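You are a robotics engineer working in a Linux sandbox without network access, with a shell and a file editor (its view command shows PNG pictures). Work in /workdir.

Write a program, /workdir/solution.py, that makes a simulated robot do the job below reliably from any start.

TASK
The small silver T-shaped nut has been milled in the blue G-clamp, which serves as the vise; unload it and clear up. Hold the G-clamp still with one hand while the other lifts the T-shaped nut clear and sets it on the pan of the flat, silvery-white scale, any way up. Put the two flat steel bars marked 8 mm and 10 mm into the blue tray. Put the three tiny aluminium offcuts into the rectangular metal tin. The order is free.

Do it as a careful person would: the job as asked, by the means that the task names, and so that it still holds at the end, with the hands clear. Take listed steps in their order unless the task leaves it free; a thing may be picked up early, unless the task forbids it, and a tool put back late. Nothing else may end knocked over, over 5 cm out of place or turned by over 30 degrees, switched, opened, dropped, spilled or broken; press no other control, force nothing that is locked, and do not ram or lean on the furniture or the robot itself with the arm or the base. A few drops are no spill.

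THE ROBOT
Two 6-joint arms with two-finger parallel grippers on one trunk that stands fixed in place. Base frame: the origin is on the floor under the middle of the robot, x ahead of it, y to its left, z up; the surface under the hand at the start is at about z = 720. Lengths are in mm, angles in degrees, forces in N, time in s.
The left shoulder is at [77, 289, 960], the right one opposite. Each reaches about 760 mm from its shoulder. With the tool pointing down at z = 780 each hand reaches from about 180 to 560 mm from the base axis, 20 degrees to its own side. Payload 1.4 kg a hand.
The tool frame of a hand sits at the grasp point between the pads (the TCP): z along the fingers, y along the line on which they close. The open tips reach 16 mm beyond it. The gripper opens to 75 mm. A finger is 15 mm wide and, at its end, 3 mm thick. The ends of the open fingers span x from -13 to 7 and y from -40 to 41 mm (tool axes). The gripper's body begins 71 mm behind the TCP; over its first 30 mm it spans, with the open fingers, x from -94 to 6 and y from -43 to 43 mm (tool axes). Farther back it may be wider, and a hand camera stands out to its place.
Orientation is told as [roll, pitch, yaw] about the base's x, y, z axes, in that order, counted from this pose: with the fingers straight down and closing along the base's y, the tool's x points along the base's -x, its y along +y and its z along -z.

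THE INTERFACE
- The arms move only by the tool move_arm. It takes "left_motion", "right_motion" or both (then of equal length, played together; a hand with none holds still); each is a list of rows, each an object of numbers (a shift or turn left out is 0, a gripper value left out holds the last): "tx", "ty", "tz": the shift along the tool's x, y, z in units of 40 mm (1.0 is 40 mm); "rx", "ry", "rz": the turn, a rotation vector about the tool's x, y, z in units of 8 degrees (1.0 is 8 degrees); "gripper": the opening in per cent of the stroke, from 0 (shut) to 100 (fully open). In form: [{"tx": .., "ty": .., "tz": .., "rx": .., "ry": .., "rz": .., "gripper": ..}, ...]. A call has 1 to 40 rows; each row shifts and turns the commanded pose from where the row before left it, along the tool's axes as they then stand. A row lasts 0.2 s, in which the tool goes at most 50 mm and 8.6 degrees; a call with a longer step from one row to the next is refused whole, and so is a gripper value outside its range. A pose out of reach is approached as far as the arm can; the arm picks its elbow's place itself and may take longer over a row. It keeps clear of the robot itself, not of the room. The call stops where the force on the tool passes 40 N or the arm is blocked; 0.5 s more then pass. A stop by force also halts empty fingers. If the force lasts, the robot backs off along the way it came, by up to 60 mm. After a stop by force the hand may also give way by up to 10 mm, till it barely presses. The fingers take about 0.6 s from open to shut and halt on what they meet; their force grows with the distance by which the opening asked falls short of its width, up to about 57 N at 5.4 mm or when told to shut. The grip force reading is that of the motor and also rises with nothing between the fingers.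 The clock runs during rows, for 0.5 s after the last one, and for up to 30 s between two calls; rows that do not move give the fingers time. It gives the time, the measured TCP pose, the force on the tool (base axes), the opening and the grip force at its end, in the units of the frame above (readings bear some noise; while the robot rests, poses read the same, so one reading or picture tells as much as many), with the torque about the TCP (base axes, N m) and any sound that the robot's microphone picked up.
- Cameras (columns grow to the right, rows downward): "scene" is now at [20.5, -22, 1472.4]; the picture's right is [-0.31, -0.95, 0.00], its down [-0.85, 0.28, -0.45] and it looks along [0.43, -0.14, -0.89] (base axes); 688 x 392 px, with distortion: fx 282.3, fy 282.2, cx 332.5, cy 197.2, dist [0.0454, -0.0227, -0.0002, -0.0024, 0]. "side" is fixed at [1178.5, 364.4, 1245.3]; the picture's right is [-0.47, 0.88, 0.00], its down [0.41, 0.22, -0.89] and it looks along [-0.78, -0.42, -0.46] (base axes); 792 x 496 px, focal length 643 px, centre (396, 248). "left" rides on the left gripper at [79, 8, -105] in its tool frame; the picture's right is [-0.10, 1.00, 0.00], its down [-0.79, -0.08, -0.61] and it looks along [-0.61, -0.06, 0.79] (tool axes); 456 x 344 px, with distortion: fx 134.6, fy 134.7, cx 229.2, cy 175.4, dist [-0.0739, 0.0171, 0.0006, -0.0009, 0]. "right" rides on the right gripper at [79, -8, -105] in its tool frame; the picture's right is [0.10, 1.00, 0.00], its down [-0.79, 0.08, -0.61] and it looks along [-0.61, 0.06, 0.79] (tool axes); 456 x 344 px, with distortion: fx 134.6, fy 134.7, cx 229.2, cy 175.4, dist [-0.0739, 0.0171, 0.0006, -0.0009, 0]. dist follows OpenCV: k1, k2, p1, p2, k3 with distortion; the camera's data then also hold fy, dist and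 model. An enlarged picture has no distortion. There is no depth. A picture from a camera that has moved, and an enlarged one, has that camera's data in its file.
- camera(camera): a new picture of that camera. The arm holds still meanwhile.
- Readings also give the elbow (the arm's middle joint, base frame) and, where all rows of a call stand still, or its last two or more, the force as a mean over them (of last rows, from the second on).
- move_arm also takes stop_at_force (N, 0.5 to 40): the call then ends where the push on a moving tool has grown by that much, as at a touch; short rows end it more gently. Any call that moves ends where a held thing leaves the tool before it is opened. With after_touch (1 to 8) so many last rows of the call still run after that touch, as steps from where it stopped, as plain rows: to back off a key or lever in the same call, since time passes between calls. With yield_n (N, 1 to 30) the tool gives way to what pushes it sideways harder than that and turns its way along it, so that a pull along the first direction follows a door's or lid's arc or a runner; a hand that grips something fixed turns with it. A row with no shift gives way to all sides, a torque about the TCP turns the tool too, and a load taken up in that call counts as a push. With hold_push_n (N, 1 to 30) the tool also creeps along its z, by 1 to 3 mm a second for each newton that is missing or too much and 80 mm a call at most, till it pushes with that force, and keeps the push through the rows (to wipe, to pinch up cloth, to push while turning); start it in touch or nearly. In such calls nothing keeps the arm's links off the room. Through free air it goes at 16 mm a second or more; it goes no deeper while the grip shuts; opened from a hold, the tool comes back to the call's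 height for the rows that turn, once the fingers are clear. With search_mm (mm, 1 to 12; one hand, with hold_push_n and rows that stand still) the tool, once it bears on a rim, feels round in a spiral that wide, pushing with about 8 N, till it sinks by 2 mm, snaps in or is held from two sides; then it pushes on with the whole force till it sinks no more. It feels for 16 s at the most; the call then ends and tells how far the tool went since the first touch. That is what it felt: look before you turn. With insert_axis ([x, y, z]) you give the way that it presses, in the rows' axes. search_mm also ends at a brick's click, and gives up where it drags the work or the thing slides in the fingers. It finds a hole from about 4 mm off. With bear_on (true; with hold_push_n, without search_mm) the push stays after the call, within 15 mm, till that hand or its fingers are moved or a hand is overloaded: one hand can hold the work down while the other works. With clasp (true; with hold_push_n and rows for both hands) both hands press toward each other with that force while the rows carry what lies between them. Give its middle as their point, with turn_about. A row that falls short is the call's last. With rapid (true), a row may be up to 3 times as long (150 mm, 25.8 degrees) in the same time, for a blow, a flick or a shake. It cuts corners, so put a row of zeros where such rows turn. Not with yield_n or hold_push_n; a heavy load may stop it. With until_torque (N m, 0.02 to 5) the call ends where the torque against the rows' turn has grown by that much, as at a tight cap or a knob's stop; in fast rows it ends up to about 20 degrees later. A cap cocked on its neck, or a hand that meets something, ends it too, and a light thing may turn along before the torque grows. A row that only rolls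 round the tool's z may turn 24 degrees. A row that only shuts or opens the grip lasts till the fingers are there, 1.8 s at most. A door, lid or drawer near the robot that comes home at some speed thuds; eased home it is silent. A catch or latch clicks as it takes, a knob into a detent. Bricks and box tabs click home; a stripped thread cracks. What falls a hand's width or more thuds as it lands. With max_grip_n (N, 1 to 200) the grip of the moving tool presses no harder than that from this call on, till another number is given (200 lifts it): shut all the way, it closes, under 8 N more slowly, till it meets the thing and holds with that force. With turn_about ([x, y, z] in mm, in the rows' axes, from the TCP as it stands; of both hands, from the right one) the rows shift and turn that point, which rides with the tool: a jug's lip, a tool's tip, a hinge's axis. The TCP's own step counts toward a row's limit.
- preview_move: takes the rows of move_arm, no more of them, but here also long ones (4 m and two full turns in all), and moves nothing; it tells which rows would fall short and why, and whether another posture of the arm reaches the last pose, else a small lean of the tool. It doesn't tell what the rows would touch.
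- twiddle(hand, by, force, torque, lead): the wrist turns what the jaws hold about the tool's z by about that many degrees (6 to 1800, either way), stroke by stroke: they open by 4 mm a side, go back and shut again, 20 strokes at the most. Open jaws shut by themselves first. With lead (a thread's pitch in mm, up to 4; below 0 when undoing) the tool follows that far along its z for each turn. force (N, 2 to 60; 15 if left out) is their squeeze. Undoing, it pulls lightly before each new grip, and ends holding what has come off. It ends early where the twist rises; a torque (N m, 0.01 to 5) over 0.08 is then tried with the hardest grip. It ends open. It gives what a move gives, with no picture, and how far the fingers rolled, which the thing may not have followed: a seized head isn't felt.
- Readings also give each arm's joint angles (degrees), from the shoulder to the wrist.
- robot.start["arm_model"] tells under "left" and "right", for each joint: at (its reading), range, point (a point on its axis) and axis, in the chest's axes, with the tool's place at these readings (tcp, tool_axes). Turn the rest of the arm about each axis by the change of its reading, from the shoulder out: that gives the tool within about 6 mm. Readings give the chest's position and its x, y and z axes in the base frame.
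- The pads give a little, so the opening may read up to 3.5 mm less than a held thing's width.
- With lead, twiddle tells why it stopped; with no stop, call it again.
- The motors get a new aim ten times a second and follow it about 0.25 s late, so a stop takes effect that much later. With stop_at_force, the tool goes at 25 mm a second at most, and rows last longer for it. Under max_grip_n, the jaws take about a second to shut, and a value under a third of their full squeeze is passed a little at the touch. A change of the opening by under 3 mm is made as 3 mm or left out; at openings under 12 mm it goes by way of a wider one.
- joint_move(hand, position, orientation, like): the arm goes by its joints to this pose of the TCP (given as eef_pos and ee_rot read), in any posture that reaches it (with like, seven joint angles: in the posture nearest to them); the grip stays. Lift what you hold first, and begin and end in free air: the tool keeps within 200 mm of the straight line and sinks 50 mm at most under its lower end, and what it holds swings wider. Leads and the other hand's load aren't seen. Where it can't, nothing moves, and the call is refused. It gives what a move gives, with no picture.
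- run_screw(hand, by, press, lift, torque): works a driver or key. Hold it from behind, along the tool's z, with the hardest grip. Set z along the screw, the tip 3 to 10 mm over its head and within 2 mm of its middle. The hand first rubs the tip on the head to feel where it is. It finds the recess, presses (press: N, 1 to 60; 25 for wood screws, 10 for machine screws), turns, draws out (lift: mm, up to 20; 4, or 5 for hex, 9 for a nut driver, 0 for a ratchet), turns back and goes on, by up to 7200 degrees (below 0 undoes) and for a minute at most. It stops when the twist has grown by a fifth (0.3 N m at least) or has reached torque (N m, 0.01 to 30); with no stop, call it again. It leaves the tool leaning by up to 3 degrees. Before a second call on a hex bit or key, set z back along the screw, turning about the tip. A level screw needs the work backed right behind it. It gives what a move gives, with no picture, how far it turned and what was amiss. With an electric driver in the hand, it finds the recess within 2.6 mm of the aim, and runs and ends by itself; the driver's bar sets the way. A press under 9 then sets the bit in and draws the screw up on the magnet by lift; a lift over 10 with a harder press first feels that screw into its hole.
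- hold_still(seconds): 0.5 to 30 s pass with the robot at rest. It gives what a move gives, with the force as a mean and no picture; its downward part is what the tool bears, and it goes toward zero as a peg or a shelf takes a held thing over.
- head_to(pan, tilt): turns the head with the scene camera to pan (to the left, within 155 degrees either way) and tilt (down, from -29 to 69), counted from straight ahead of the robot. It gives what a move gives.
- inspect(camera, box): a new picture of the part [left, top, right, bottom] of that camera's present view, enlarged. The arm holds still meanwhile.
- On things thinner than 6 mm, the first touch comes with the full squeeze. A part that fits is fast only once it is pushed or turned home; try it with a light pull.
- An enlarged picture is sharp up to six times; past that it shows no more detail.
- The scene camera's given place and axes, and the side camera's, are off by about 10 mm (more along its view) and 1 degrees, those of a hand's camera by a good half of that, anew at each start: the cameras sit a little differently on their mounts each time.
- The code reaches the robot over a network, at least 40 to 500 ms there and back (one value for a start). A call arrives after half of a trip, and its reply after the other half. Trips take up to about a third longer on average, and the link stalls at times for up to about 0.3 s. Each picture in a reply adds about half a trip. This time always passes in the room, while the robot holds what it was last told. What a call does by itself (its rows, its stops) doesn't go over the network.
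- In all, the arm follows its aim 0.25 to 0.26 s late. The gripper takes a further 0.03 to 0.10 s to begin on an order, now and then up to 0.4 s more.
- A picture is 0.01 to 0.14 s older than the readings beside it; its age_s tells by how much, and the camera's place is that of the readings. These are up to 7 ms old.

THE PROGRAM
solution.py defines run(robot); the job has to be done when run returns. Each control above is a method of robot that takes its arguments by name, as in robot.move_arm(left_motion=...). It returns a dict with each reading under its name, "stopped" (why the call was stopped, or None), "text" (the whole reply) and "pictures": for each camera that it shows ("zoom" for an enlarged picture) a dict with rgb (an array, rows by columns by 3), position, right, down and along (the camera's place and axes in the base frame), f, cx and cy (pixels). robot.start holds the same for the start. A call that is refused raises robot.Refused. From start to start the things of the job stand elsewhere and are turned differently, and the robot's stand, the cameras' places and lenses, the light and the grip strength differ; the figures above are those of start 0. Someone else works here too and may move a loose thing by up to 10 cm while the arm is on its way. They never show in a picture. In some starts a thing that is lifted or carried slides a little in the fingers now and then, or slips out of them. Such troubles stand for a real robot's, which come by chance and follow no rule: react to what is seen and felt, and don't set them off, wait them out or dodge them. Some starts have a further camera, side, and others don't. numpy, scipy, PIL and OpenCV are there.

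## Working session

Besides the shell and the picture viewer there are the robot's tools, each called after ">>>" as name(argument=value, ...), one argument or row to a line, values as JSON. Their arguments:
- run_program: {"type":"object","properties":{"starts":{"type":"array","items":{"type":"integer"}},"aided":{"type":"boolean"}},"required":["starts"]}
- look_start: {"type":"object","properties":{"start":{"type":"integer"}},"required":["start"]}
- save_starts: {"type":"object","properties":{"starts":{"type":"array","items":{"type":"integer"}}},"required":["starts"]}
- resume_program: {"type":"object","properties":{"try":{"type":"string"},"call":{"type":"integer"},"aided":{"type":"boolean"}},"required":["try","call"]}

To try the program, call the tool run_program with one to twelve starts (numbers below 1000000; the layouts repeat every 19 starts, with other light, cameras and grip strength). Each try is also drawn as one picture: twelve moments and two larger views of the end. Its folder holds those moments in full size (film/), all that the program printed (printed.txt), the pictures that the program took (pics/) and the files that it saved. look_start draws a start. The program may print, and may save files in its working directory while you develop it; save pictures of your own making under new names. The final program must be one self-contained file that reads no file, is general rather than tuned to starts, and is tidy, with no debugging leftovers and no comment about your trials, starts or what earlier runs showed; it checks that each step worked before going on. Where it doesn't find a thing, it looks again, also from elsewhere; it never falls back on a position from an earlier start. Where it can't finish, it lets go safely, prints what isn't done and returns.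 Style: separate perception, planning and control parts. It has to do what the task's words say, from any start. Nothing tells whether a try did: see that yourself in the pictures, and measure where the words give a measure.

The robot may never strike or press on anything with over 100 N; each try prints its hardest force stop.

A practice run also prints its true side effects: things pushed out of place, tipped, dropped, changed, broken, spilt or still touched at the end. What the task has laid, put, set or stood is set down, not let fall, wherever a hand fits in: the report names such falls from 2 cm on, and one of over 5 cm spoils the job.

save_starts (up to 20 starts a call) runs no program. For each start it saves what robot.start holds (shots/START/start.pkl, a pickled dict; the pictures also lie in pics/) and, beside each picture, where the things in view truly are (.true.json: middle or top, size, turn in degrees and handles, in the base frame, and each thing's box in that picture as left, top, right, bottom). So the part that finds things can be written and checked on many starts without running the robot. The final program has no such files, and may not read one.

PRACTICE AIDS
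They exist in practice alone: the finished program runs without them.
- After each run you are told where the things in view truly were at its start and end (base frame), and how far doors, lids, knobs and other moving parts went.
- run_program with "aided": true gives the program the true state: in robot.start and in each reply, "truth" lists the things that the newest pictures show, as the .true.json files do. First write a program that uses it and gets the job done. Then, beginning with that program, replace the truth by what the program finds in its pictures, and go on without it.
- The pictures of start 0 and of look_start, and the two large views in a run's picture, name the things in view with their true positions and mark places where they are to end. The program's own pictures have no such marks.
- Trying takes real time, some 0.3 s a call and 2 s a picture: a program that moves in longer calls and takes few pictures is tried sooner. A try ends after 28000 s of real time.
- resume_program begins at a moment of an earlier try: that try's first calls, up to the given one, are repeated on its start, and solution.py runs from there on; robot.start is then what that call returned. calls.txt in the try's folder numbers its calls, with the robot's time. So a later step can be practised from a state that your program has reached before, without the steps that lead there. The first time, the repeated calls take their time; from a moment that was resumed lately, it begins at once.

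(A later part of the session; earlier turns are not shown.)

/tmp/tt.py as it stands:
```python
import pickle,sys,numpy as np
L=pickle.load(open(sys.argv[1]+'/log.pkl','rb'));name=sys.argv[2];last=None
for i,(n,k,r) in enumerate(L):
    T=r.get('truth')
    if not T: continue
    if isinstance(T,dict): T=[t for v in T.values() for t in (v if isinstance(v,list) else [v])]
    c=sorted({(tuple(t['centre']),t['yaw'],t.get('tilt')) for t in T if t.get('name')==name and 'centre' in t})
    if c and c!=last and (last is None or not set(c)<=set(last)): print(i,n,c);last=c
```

```bash
cd /workdir; grep -B34 -A1 "missed the nut" runs/027_start3017/dbg.txt | cut -c1-170 | grep -v "admit scene [st]"; python3 /tmp/tt.py runs/027_start3017 't-slot nut' | cut -c1-120| head -12;  python3 /tmp/tt.py runs/027_start3017 'g clamp' | cut -c1-120| head -12
```

```text
[167 346s] PRINT Setback: the right arm stopped in row 6 (right hand): the held thing left the tool; the commanded pose is now the measured one.
[167 346s]  park right
[168 348s] grip right 37 -> 37.0 force 0.0
[170 358s]  travel right to [  52.7 -566.6 1001. ] err [1.  1.5 1.3] open 37.0
[171 359s]  park left
[172 360s] grip left 38 -> 38.4 force 0.0
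[174 371s]  travel left to [  80.7  521.9 1004. ] err [2.7 4.1 1. ] open 38.4
[194 373s] admit scene clamp want 1 cands 0.93 0.30 0.26 0.25 -> [503.  30.](3.3 3.7 0°)
[194 373s] admit scene nut want 1 cands 0.71 0.48 0.43 0.38 -> [542.  16.](3.2 4.8 1°)
[195 399s]  travel left to [533.9  -3.8 822.8] err [ 0.2 -1.2  0.3] open 38.4
[197 399s] observe left scale 0.94/27(0.7 2.6 1°) tray 0.96/125(-1.4 2.2 1°) clamp 0.90/412(-2.2 2.5 0°) nut 0.82/221(-2.1 3.7 1°) bar 0.74/63(-1.4 1.4 0°) bar 0.76/70(-1
[197 399s] verify nut  True (-2.3 3.6 1°) rise 0 tilt 0
[197 399s] TAKE clamp left c4.2 l-50 r4 s0 m41 o30 w11
[198 434s]  travel left to [422.5   5.1 814.2] err [-0.8 -0.1 -1.2] open 30.4
[200 434s] observe left tray 0.98/105(-1.7 2.2 0°) clamp 0.77/383(-2.6 2.4 0°) nut 0.68/95(-2.3 3.4 1°) bar 0.70/69(-1.8 3.5 1°)
[201 438s]   step left to [422.3   5.2 785.2] err [-1.9  0.6 -2.4] ang 0.4 open 30.4
[202 438s] observe left tray 0.97/60(-1.5 2.3 0°) clamp 0.79/141(-2.4 2.5 0°) nut 0.73/31(-2.1 3.5 1°) bar 1.00/13(-1.5 3.6 1°)
[203 441s]   step left to [422.5   5.3 758.2] err [-1.8  2.  -2.2] ang 0.4 open 30.4
[204 443s]   step left to [423.2   4.5 750.1] err [-0.6  2.  -1.3] ang 0.6 open 30.4
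[205 445s]   step left to [423.2   4.  743.2] err [-0.3  0.2 -0.5] ang 0.5 open 30.4
[206 447s] grip left 0 -> 10.8 force 20.3
[206 447s] TAKE nut right c15.0 l-26 r-3 s-34 m23 o52 w25
[207 456s]  travel right to [533.8  14.7 812.9] err [-0.7  0.4 -0.6] open 52.9
[209 456s] observe right clamp 0.83/387(-2.6 4.7 -0°) tin 0.56/63(-5.4 3.8 0°) nut 0.73/214(-1.6 5.2 0°)
[210 460s]   step right to [534.2  16.4 783.9] err [-0.7 -0.4 -3.6] ang 0.4 open 52.9
[211 460s] observe right clamp 0.80/178(-2.6 4.6 -0°) tin 0.53/50(-5.6 3.9 0°) nut 0.68/112(-1.7 5.1 0°)
[212 463s]   step right to [534.1  16.3 756.9] err [-0.2 -1.2 -0.5] ang 0.5 open 52.9
[213 464s]   step right to [534.2  16.7 748.1] err [-1.7 -1.5 -2.7] ang 0.6 open 52.9
[214 466s]   step right to [534.8  17.1 742.2] err [1.9 0.5 0.5] ang 0.3 open 52.9
[215 468s] grip right 0 -> 0.0 force 39.6
[216 469s] grip right 42 -> 41.6 force 0.1
[216 469s] PRINT Setback: the right hand missed the nut.
[216 469s]  park right
0 start [((552.0, 13.0, 729.0), -90.0, 0)]
166 move_arm [((556.0, 15.0, 730.0), -83.0, 3)]
167 move_arm [((539.0, 11.0, 729.0), -73.0, 0)]
206 move_arm [((539.0, 11.0, 729.0), -72.0, 0)]
215 move_arm [((541.0, -1.0, 729.0), -30.0, 0)]
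216 move_arm [((542.0, -1.0, 729.0), -31.0, 0)]
264 move_arm [((542.0, 2.0, 729.0), -53.0, 1)]
265 move_arm [((539.0, 0.0, 791.0), -53.0, 0)]
266 move_arm [((462.0, -306.0, 818.0), -91.0, 1)]
268 move_arm [((460.0, -307.0, 787.0), -92.0, 1)]
269 move_arm [((462.0, -307.0, 763.0), -92.0, 1)]
270 move_arm [((462.0, -307.0, 753.0), -92.0, 1)]
0 start [((500.0, 26.0, 733.0), 0.0, 0)]
167 move_arm [((500.0, 26.0, 733.0), 1.0, 0)]
206 move_arm [((501.0, 22.0, 733.0), 0.0, 0)]
215 move_arm [((500.0, 20.0, 733.0), 0.0, 0)]
255 move_arm [((500.0, 18.0, 733.0), -1.0, 0)]
256 move_arm [((500.0, 18.0, 734.0), -1.0, 1)]
264 move_arm [((500.0, 17.0, 733.0), -1.0, 1)]
265 move_arm [((500.0, 17.0, 734.0), -1.0, 1)]
273 move_arm [((500.0, 16.0, 734.0), -1.0, 1)]
276 move_arm [((500.0, 16.0, 733.0), -1.0, 0)]
```

```bash
cd /workdir && wc -l src/*.py && ls dev runs && cat solution.py
```

```text
   391 src/a_geometry.py
   148 src/b_view.py
   224 src/c_belief.py
   428 src/d_world.py
   405 src/e_plan.py
   136 src/f_control.py
   465 src/g_job.py
  2197 total
dev:
__pycache__
_all.py
b1.py
b2.py
cal0.pkl
dbg.py
drop.py
ds.py
ds1.pkl
ds2.pkl
ed.py
ef.py
err0.pkl
err16.pkl
err8.pkl
f1.py
f2.py
f3.py
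fd.py
fv.py
k1.py
kin0.py
l1.py
l2.py
lh.py
lh2.py
lib.py
lk.py
lk2.py
o1.txt
o2.txt
p1.py
p10.py
p2.py
p3.py
p4.py
p5.py
p6.py
p7.py
p8.py
p9.py
par.sh
replay.py
rp.py
s1.py
s2.py
sol_v1.py
sol_v2.py
solution_dev.py
sum.sh
sv.py
t1.py
t10.py
t11.py
t12.py
t13.py
t14.py
t15.py
t16.py
t17.py
t18.py
t19.py
t2.py
t20.py
t21.py
t22.py
t23.py
t24.py
t25.py
t26.py
t27.py
t28.py
t29.py
t3.py
t30.py
t31.py
t32.py
t33.py
t4.py
t5.py
t6.py
t7.py
t8.py
t8.txt
t9.py
tn.py
tn2.py
tn3.py
tn4.py

runs:
002_start1
003_start0
004_start0
005_start0
006_start0
006_start16
006_start8
007_start0
008_start19
008_start20
008_start21
008_start22
008_start23
008_start24
008_start25
008_start26
008_start27
008_start28
008_start29
008_start31
009_start0
010_start0
011_start0
012_start0
013_start0
014_start0
015_start1
015_start2
015_start3
015_start4
015_start5
015_start6
015_start7
015_start8
016_start10
016_start1003
016_start101
016_start11
016_start12
016_start13
016_start14
016_start15
016_start16
016_start17
016_start18
016_start9
017_start11
017_start12
017_start13
017_start15
017_start17
017_start28
018_start2001
018_start2002
018_start2003
018_start2004
019_start2001
019_start2003
019_start2004
019_start2005
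019_start2006
019_start2007
019_start2008
019_start2009
019_start2010
019_start2011
019_start2012
019_start2013
020_start2014
020_start2016
020_start2023
020_start2026
020_start2029
020_start2032
021_start2015
021_start2017
021_start2018
021_start2019
021_start2020
021_start2045
022_start2021
022_start2026
022_start2039
022_start2042
022_start2051
022_start2064
023_start2022
023_start2024
023_start2025
023_start2027
023_start2028
023_start2030
024_start2031
024_start2033
024_start2034
024_start2035
025_start2036
025_start2037
025_start2038
025_start2040
025_start2041
025_start2043
026_start3001
026_start3002
026_start3003
026_start3004
026_start3005
026_start3006
026_start3007
026_start3008
026_start3009
026_start3010
027_start3011
027_start3012
027_start3013
027_start3014
027_start3015
027_start3016
027_start3017
027_start3018
027_start3019
import sys
sys.path.insert(0, '/workdir/dev')
import dbg


def run(robot):
    dbg.main(robot)
```

```bash
cd /workdir && cat src/e_plan.py
```

```text
# ======================================================================================
# Planning
# ======================================================================================

# A pose of a hand relative to a part, before and after the fingers have turned the part into line
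# with them, with the opening to come in with and the width to expect.
Grasp = namedtuple("Grasp", "cost hand thing local held opening width")
# A pose of a hand relative to a holder at which a carried part stands on the holder's floor.
Drop = namedtuple("Drop", "cost thing local")
# All that it takes to put one part away; hold is the other hand's grasp of the clamp, if one is needed.
Plan = namedtuple("Plan", "cost grasp drop hold")
# A pose at which shut fingers touch the top of a part, and the shift by which they are to draw it along.
Drag = namedtuple("Drag", "cost hand thing local shift")

# The cost from which a choice is ruled out.
BARRED = 100.0
# How high above the bench the fingertips travel, and the heights at which a straight lift is checked.
TRAVEL_HEIGHT = 72.0
COLUMN = (0.0, 25.0, 50.0, 75.0)
# How far each finger draws back to let a part go.
RELEASE_SPARE = 7.0
# The front, side and top of the beam on which the arms stand.
BEAM = np.array([150.0, 420.0, 860.0])


def other_hand(hand):
    return HANDS[1 - HANDS.index(hand)]


def holdable_lines():
    """Stretches of the clamp that two fingers can grip squarely: both ends and the width."""
    line = clamp_centre_line()
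    frame = [[*a + 4 * unit(b - a), *b - 4 * unit(b - a), 21.5] for a, b in zip(line, line[1:])]
    return np.array(frame + [[start, *SCREW_AXIS, end, *SCREW_AXIS, 11.6] for start, end in ((-76, -62), (-15, 0))])


HOLDS = holdable_lines()


def shortfall(value, wanted, scale):
    """A cost that grows as a value falls below what is wanted."""
    return np.square(np.maximum(wanted - value, 0) / scale)


def clearance_cost(clearance, wanted=10.0, least=1.0):
    return shortfall(clearance, wanted, 3) + BARRED * (clearance < least)


def crowding_cost(gap):
    return shortfall(gap, 38, 7) + BARRED * (gap < 8)


def best_of(plans):
    return min((plan for plan in plans if plan.cost < BARRED), key=lambda plan: plan.cost, default=None)


def carry_points(frames, points):
    """Each set of points taken through its own frame."""
    return points @ frames[:, :3, :3].swapaxes(1, 2) + frames[:, None, :3, 3]


def lowest(tool, opening):
    """The height of the hand's lowest point."""
    balls = apply(tool, Gripper.BALLS[:, :3])[..., 2] - Gripper.BALLS[:, 3]
    return np.minimum(apply(tool, Gripper.fingers(opening))[..., 2].min(-1), balls.min(-1))


def beyond_beam(tool):
    """How far each of the hand's balls lies in front of the beam, beside it and above it."""
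    x, y, z = np.moveaxis(apply(tool, Gripper.BALLS[:, :3]), -1, 0)
    return vectors(x, np.abs(y), z) - BEAM


def pinch_pose(axes, spot, tip_height, band, opening):
    """Tool poses whose lower tip is at tip_height and whose pads meet a band of heights over a spot."""
    tips = carry_points(pose(axes=axes), Gripper.fingers(opening))[..., 2].min(1)
    pads = apply(pose(axes=axes), Gripper.PAD)
    heights = pads[..., 2] + (tip_height - tips)[:, None]
    touching = (heights > band[0]) & (heights < np.maximum(band[1], heights.min(1, keepdims=True) + 3))
    middle = (pads * touching[..., None]).sum(1) / np.maximum(touching.sum(1), 1)[:, None]
    return pose(np.column_stack([spot - middle[:, :2], tip_height - tips]), axes)


class Planner:
    """Chooses poses for the hands by random search on smooth costs."""

    def __init__(self, world):
        self.world = world
        self.random = np.random.default_rng(1)

    def minimise(self, cost, bounds, count=900):
        """The best set of numbers within bounds, as a list of one, and its cost."""
        low, high = np.array(bounds, float).T
        trials = self.random.uniform(low, high, (count, len(low)))
        for scale in np.geomspace(0.1, 0.012, 6):
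            costs = cost(trials)
            best = trials[np.argsort(costs)[:14]]
            jitter = self.random.normal(0, scale * (high - low), (12 * len(best), len(low)))
            trials = np.concatenate([best, np.clip(np.repeat(best, 12, 0) + jitter, low, high)])
        return best[:1], costs.min()

    @staticmethod
    def with_dear_part(costs, dear, keep=200):
        """Add a slow cost for the best candidates only, and rule out the others."""
        chosen = np.argsort(costs)[:keep]
        total = costs + 10 * BARRED
        total[chosen] = costs[chosen] + dear(chosen)
        return total

    def bearing(self, hand, point):
        """The direction of a point from a hand's shoulder."""
        offset = point[:2] - self.world.models[hand].kinematics.root[:2]
        return np.arctan2(offset[1], offset[0])

    def reach_cost(self, hand, tools, rise=TRAVEL_HEIGHT):
        """The cost of coming near the beam at each pose, and near the joints' limits there and on the way up."""
        model = self.world.models[hand]
        readings = model.reading(tools, 2)
        margin, above = degrees(model.kinematics.margin(np.stack([readings, raised(readings, rise)])))
        beam = (np.linalg.norm(np.maximum(beyond_beam(readings), 0), axis=-1) - Gripper.BALLS[:, 3]).min(-1)
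        return (shortfall(np.maximum(margin, 0), 12, 5) + (margin < 1e-6) * (BARRED - margin)
                + shortfall(above, 6, 4) + clearance_cost(beam, 26, 12))

    def distance(self, points, skip=(), within=30.0):
        """The distance of points from the nearest known part."""
        result, low = np.full(points.shape[:-1], within), points[..., 2] < BENCH + 52 + within
        for thing in self.world.things:
            if thing not in skip and low.any():
                result[low] = np.minimum(result[low], thing.distance(self.world.belief.mean, points[low], within))
        return result

    def obstacle_cost(self, tools, fingers, floor, skip):
        """The cost of coming near parts and clutter with the hand, and near the floor with its body."""
        points, balls = carry_points(tools, fingers), apply(tools, Gripper.BALLS[:, :3])
        body = np.minimum(self.distance(balls, within=50.0), balls[..., 2] - floor) - Gripper.BALLS[:, 3]
        clutter, low = np.full(points.shape[:-1], 8.0), points[..., 2] < BENCH + 18
        clutter[low] = np.minimum(self.world.clutter.query(points[low][:, :2], distance_upper_bound=8)[0], 8)
        return (clearance_cost(self.distance(points, skip, 12.0).min(1)) + clearance_cost(body.min(1), 14, 3)
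                + shortfall(clutter.min(1), 8, 3))

    def grasp(self, hand, thing, headings, hold=None):
        """The best way for a hand to take a small part by two opposite sides, beside the other hand's hold."""
        frame, (length, width, height) = self.world.frame(thing), self.world.size(thing)
        yaw, long = place_of(frame)[2], length > Gripper.STROKE - 20
        floor, flank = thing.level + max(self.world.rise(thing) - 4, 0), min(height, 12)
        skew_scale, skew_limit, roll_scale = (9, 40, 3.5) if long else (14, 45, 5)

        def poses(trials):
            heading, lean, roll, slide, spare = trials.T
            turn = heading - yaw
            skew = wrap(2 * turn) / 2 if long else wrap(4 * turn) / 4
            across = np.where(long | (np.abs(np.cos(turn)) > np.sqrt(0.5)), width, length)
            span = np.minimum(length * np.abs(np.sin(turn)) + width * np.abs(np.cos(turn)),
                              (across + 24 * np.abs(np.sin(skew))) / np.maximum(np.cos(skew), 0.1))
            opening = np.minimum(span + 2 * spare, Gripper.STROKE)
            spot = self.world.spot(thing)[:2] + slide[:, None] * vectors(np.cos(heading - skew), np.sin(heading - skew))
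            axes = attitude(heading, lean, roll)
            tools = pinch_pose(axes, spot, floor + 1.5, (floor, floor + flank), opening)
            return tools, opening, skew, across, flank - np.abs(axes[:, 2, 1]) * (opening + across) / 2

        def cost(trials, hold=hold):
            _, lean, _, slide, spare = trials.T
            tools, opening, skew, _, bite = poses(trials)
            roll = tools[:, :3, 1] @ frame[:3, 2]
            costs = (np.square(degrees(skew) / skew_scale) + BARRED * (np.abs(degrees(skew)) > skew_limit)
                     + np.square(degrees(roll) / roll_scale) + np.square((degrees(lean) - 18) / 25)
                     + np.square(slide / (0.1 * length)) + shortfall(spare, 12, 4) + shortfall(bite, 6, 1)
                     + BARRED * (bite < 2.5) + self.reach_cost(hand, tools))

            def dear(chosen):
                result = self.obstacle_cost(tools[chosen], Gripper.fingers(opening[chosen]), thing.level, [thing])
                if hold:
                    column = raised(tools[chosen], np.array(COLUMN)[:, None])
                    gap = self.arm_gap(hand, column, 50, self.tool(hold)[None], hold.opening).min(0)
                    result += crowding_cost(gap)
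                return result
            return self.with_dear_part(costs, dear)

        best, _ = self.minimise(cost, [headings, radians([0, 54]), radians([-12, 12]),
                                       (-0.3 * length, 0.3 * length), (4, 12)])
        tool, opening, skew, across, _ = (values[0] for values in poses(best))
        local = inverse(frame) @ tool
        held = pose(axes=about(Z, -skew)) @ local
        held[:3, 3] -= held[:3, 1] * (held[:3, 1] @ (held[:3, 3] - height / 3 * Z))
        return Grasp(cost(best, None)[0], hand, thing, local, held, opening, across)

    def tool(self, plan):
        """The pose of the hand at a grasp or a drop, by what is now known of its part."""
        return self.world.frame(plan.thing) @ plan.local

    def load(self, grasp):
        """Points on a grasped part, in the tool frame."""
        length, width, height = self.world.size(grasp.thing)
        along, across = np.linspace(-length, length, int(length / 8) + 1) / 2, np.linspace(-width, width, 4) / 2
        return apply(inverse(grasp.held), cuboid(along, across, (0, height)))

    def drop(self, grasp, holder, goal):
        """The best pose at which to set a grasped part down near one of a holder's spots."""
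        frame, load, spots, leeway = self.world.frame(holder), self.load(grasp), np.array(goal.spots), goal.leeway
        bearing, level = self.bearing(grasp.hand, frame[:3, 3]), BENCH + holder.shape.floor.height
        points = np.concatenate([load, Gripper.fingers(grasp.width + 2 * RELEASE_SPARE)])
        skip = [grasp.thing] + [holder] * (holder.shape is SCALE)
        tilt_scale = 6 if grasp.thing.shape in BAR else 14

        def poses(trials):
            spot = spots[np.minimum(trials[:, 0].astype(int), len(spots) - 1)] + trials[:, 1:3]
            turned = pose(axes=attitude(*trials[:, 3:].T))
            middle = apply(frame, np.insert(spot, 2, 0, 1)) - apply(turned, load.mean(0))
            middle[:, 2] = level + 1 - apply(turned, points)[..., 2].min(1)
            return pose(middle) @ turned

        def cost(trials):
            tools = poses(trials)
            tilt = degrees(np.linalg.norm(tools[:, 2, :3] - grasp.held[2, :3], axis=1))
            costs = (np.square(trials[:, 1:3] / leeway).sum(1) + np.square(tilt / tilt_scale)
                     + 0.3 * np.square(trials[:, 3] - bearing) + self.reach_cost(grasp.hand, tools))

            def dear(chosen):
                room = self.distance(apply(tools[chosen], load) * [1, 1, 0] + (level + 4) * Z, skip, 8.0).min(1)
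                return self.obstacle_cost(tools[chosen], points, level, skip) + shortfall(room, 8, 2)
            return self.with_dear_part(costs, dear, 300)

        best, total = self.minimise(cost, [(0, len(spots)), *[(-side, side) for side in leeway],
                                           (bearing - 1.9, bearing + 1.9), radians([0, 54]), radians([-12, 12])], 1500)
        return Drop(total, holder, inverse(frame) @ poses(best)[0])

    def arm_balls(self, hand, tools, opening):
        """Balls (centres and radii) that cover the hand and the arm up to its elbow at each pose."""
        kinematics = self.world.models[hand].kinematics
        links = kinematics.links(kinematics.solve(tools)[0])
        fingers = Gripper.fingers(opening)[1::5]
        parts = [(apply(tools, fingers), 4), (apply(tools, Gripper.BALLS[:, :3]), Gripper.BALLS[:, 3]),
                 (apply(links[4], np.outer([-30, -65], X)), 36), (apply(links[3], np.outer([0, 35], Z)), 42),
                 (apply(links[2], vectors(-60, 0, np.arange(0, 240, 45))), 42),
                 (apply(links[1], np.outer([200, 264], Z)), 42)]
        radii = [np.broadcast_to(radius, centres.shape[-2]) for centres, radius in parts]
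        return np.concatenate([centres for centres, _ in parts], -2), np.concatenate(radii)

    def arm_gap(self, hand, tools, opening, other_tools, other_opening):
        """For each pose of one hand, the least distance between the arms over all poses of the other."""
        centres, radii = self.arm_balls(hand, tools, opening)
        others, other_radii = self.arm_balls(other_hand(hand), other_tools, other_opening)
        gaps = [cKDTree(others[:, other_radii == radius].reshape(-1, 3)).query(centres)[0] - radius
                for radius in np.unique(other_radii)]
        return (np.min(gaps, 0) - radii).min(-1)

    def hold(self, clamp, plan):
        """The best way for the other hand to grip the clamp's frame or screw while a plan is carried out."""
        grasp = plan.grasp
        hand, frame = other_hand(grasp.hand), self.world.frame(clamp)
        bearing = self.bearing(hand, frame[:3, 3])
        working, onward = self.way_out(grasp.hand, self.tool(grasp), grasp.opening), self.onward(plan)

        def poses(trials):
            index = np.minimum(trials[:, 0].astype(int), len(HOLDS) - 1)
            start, end = (apply(frame, HOLDS[index, k:k + 3]) for k in (0, 3))
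            middle, width = start + (trials[:, :1] - index[:, None]) * (end - start), HOLDS[index, 6]
            heading = np.arctan2(*(end - start).T[1::-1]) + trials[:, 1]
            heading += np.pi * (np.cos(heading - bearing - trials[:, 5]) < 0)
            opening = width + 2 * trials[:, 4]
            band = middle[:, 2:] - 2, middle[:, 2:] + 2
            axes = attitude(heading, *trials[:, 2:4].T)
            return pinch_pose(axes, middle[:, :2], middle[:, 2] - 10, band, opening), opening, width

        def cost(trials):
            tools, opening, width = poses(trials)
            costs = (np.square(degrees(trials[:, 1]) / 2.5) + np.square(degrees(trials[:, 3]) / 8) + 0.5 * (width < 15)
                     + np.square((degrees(trials[:, 2]) - 18) / 30) + shortfall(trials[:, 4], 10, 4)
                     + self.reach_cost(hand, tools))

            def dear(chosen):
                fingers = Gripper.fingers(opening[chosen])
                points = carry_points(tools[chosen], fingers)
                inside = self.distance(np.concatenate([points, points + 7 * Z], 1), within=12.0).min(1)
                gap, later = (self.arm_gap(hand, tools[chosen], 45, poses_of_other, grasp.opening)
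                              for poses_of_other in (working, onward))
                return (self.obstacle_cost(tools[chosen], fingers, BENCH, [clamp]) + clearance_cost(inside, 8)
                        + crowding_cost(gap) + 0.3 * np.maximum(35 - later, 0) + 15 * (later < 17))
            return self.with_dear_part(costs, dear, 500)

        best, total = self.minimise(cost, [(0, len(HOLDS)), radians([-6, 6]), radians([0, 56]), radians([-20, 20]),
                                           (6, 12), (-0.6, 0.6)], 2500)
        tool, opening, width = (values[0] for values in poses(best))
        local = inverse(frame) @ tool
        return Grasp(total, hand, clamp, local, local, opening, width)

    def onward(self, plan):
        """Poses along the way from a plan's grasp to its drop."""
        return self.sweep(plan.grasp.hand, self.tool(plan.grasp), self.tool(plan.drop), plan.grasp.opening)

    def transfer(self, hand, thing, headings, holder, goal, hold=None):
        """The best grasp within a range of headings, and the best drop that goes with it."""
        grasp = self.grasp(hand, thing, headings, hold)
        drop = self.drop(grasp, holder, goal)
        return Plan(grasp.cost + drop.cost, grasp, drop, None)

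    def plan(self, thing, holder, goal):
        """The best plan for either hand, if there is any."""
        headings = {hand: self.bearing(hand, self.world.spot(thing)) + radians([-132, 132]) for hand in HANDS}
        return best_of(self.transfer(hand, thing, headings[hand], holder, goal) for hand in HANDS)

    def plan_with_hold(self, thing, holder, goal, clamp):
        """Try each hand at each side of a part, adapting its grasp and the other hand's hold to each other in turns."""
        place, plans = place_of(self.world.frame(thing)), []
        sides = [(hand, side + radians([-45, 45])) for hand in HANDS for side in place[2] + radians([0, 90, 180, 270])]
        openings = [(self.transfer(hand, thing, headings, holder, goal), headings) for hand, headings in sides]
        for plan, headings in sorted(openings, key=lambda opening: opening[0].cost):
            for _ in range(3):
                if plan.cost < min([BARRED] + [earlier.cost - 4 for earlier in plans]):
                    hold = self.hold(clamp, plan)
                    plans.append(plan._replace(cost=plan.cost + hold.cost, hold=hold))
                    plan = self.transfer(plan.grasp.hand, thing, headings, holder, goal, hold)
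        return best_of(plans)

    def drag(self, hand, thing):
        """The best way to draw a hemmed-in part into the open with the shut fingers on its top."""
        frame, bearing = self.world.frame(thing), self.bearing(hand, self.world.spot(thing))
        top = apply(frame, self.world.size(thing)[2] * Z)
        body = thing.points(self.world.belief.mean, thing.shape.edges.point[::4])

        def poses(trials):
            heading, lean, way, length = trials.T
            tools = pinch_pose(attitude(heading, lean), top[:2], top[2], (top[2], top[2]), np.zeros(len(trials)))
            return tools, length[:, None] * vectors(np.cos(way), np.sin(way), 0)

        def cost(trials):
            tools, shifts = poses(trials)
            ends = pose(shifts) @ tools
            costs = (np.square(trials[:, 1] / 0.5) + trials[:, 3] / 30
                     + self.reach_cost(hand, tools) + self.reach_cost(hand, ends))

            def dear(chosen):
                way = body + np.multiply.outer(np.linspace(0.2, 1, 5), shifts[chosen])[:, :, None]
                room = np.minimum(self.distance(way, [thing]), self.world.clutter.query(way[..., :2])[0] + 8).min(-1)
                at_start, at_end = (self.obstacle_cost(at[chosen], Gripper.fingers(0), thing.level, [thing])
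                                    for at in (tools, ends))
                return shortfall(room, 2, 2).mean(0) + shortfall(room[-1], 20, 4) + at_start + at_end
            return self.with_dear_part(costs, dear, 600)

        best, total = self.minimise(cost, [(bearing - 2, bearing + 2), radians([0, 45]), (-4, 4), (20, 90)])
        tool, shift = (values[0] for values in poses(best))
        return Drag(total, hand, thing, inverse(frame) @ tool, shift)

    def viewpoint(self, hand, point, turn=0.0, lean=0.3, distance=220.0, steepness=1.0):
        """A pose from which the hand's camera looks down on a point, past the fingers."""
        eye, bearing = self.world.models[hand].eye(), self.bearing(hand, point)

        def poses(trials):
            tools = pose(point + trials[:, :3], attitude(trials[:, 3], trials[:, 4]))
            return raised(tools, np.maximum(BENCH + TRAVEL_HEIGHT + 10 - lowest(tools, Gripper.STROKE), 0))

        def cost(trials):
            tools = poses(trials)
            sight = point - apply(tools, eye[:3, 3])
            aside = np.arccos(np.clip((unit(sight) * (tools[:, :3, :3] @ unit(Z - 0.3 * X))).sum(1), -1, 1))
            return (np.square(aside / 0.3) + np.square(steepness * np.arccos(-unit(sight)[:, 2]) / 0.5)
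                    + np.square((np.linalg.norm(sight, axis=1) - distance) / 50) + 3 * self.reach_cost(hand, tools, 0)
                    + np.square((trials[:, 3] - bearing - turn) / 0.25) + np.square((trials[:, 4] - lean) / 0.25))

        best, _ = self.minimise(cost, [(-300, 300), (-300, 300), (80, 230), (bearing - 1.2, bearing + 1.2), (0, 0.8)])
        return poses(best)[0]

    def route(self, hand, start, goal, opening):
        """Waypoints that rise from one pose, cross above everything by turning the joints, and sink to another."""
        model = self.world.models[hand]
        ends = np.array([start, goal])
        high = raised(ends, np.maximum(BENCH + TRAVEL_HEIGHT - lowest(ends, opening), 0))
        joints = model.kinematics.solve(model.reading(high))[0]
        share = np.linspace(0, 1, 3 + int(np.abs(joints[1] - joints[0]).max() / radians(6)))[1:-1]
        across = model.tool(model.kinematics.forward(joints[0] + np.outer(share, joints[1] - joints[0])))
        bottom = lowest(high, opening)
        across = raised(across, bottom[0] + share * (bottom[1] - bottom[0]) - lowest(across, opening))
        beyond = beyond_beam(across) - Gripper.BALLS[:, 3:] - 20
        across = raised(across, np.maximum(np.where(beyond[..., :2].max(-1) < 0, -beyond[..., 2], 0).max(-1), 0))
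        return np.concatenate([high[:1], across, high[1:], ends[1:]])

    def sweep(self, hand, start, goal, opening):
        """Poses at short steps along a route."""
        path = [start, *self.route(hand, start, goal, opening)]
        return np.concatenate([blend(a, b, np.linspace(0, 1, 1 + int(apart(a, b)[0] / 30), endpoint=False))
                               for a, b in zip(path, path[1:])])

    def way_out(self, hand, start, opening):
        """Poses along the way from a pose to where the hand parks."""
        model = self.world.models[hand]
        return self.sweep(hand, start, model.tool(model.kinematics.parking), opening)

    def retreat(self, hand, start, opening, other_start, other_opening):
        """Where on its own way out a hand should wait so that the other can leave; None if it can stay."""
        way, others_way = self.way_out(hand, start, opening), self.way_out(other_hand(hand), other_start, other_opening)
        passing = self.arm_gap(hand, way, opening, others_way[:1], other_opening)
        waiting = self.arm_gap(hand, way, opening, others_way, other_opening)
        room = np.minimum(np.minimum(np.minimum.accumulate(passing), waiting), 25)
        stop = np.argmax(room > room.max() - 4)
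        return way[stop] if stop else None

    def standoff(self, hand, tool, thing):
        """The lowest safe pose above another from which the hand's camera sees a part well."""
        model = self.world.models[hand]
        poses = raised(tool, TRAVEL_HEIGHT + np.array([0, 30, 60, 90]))
        shares = [self.world.in_sight(thing, eye) for eye in apply(poses, model.eye()[:3, 3])]
        reached = model.kinematics.margin(model.reading(poses)) > 0
        return poses[np.argmax(np.minimum(shares, 0.9) * reached)]
```

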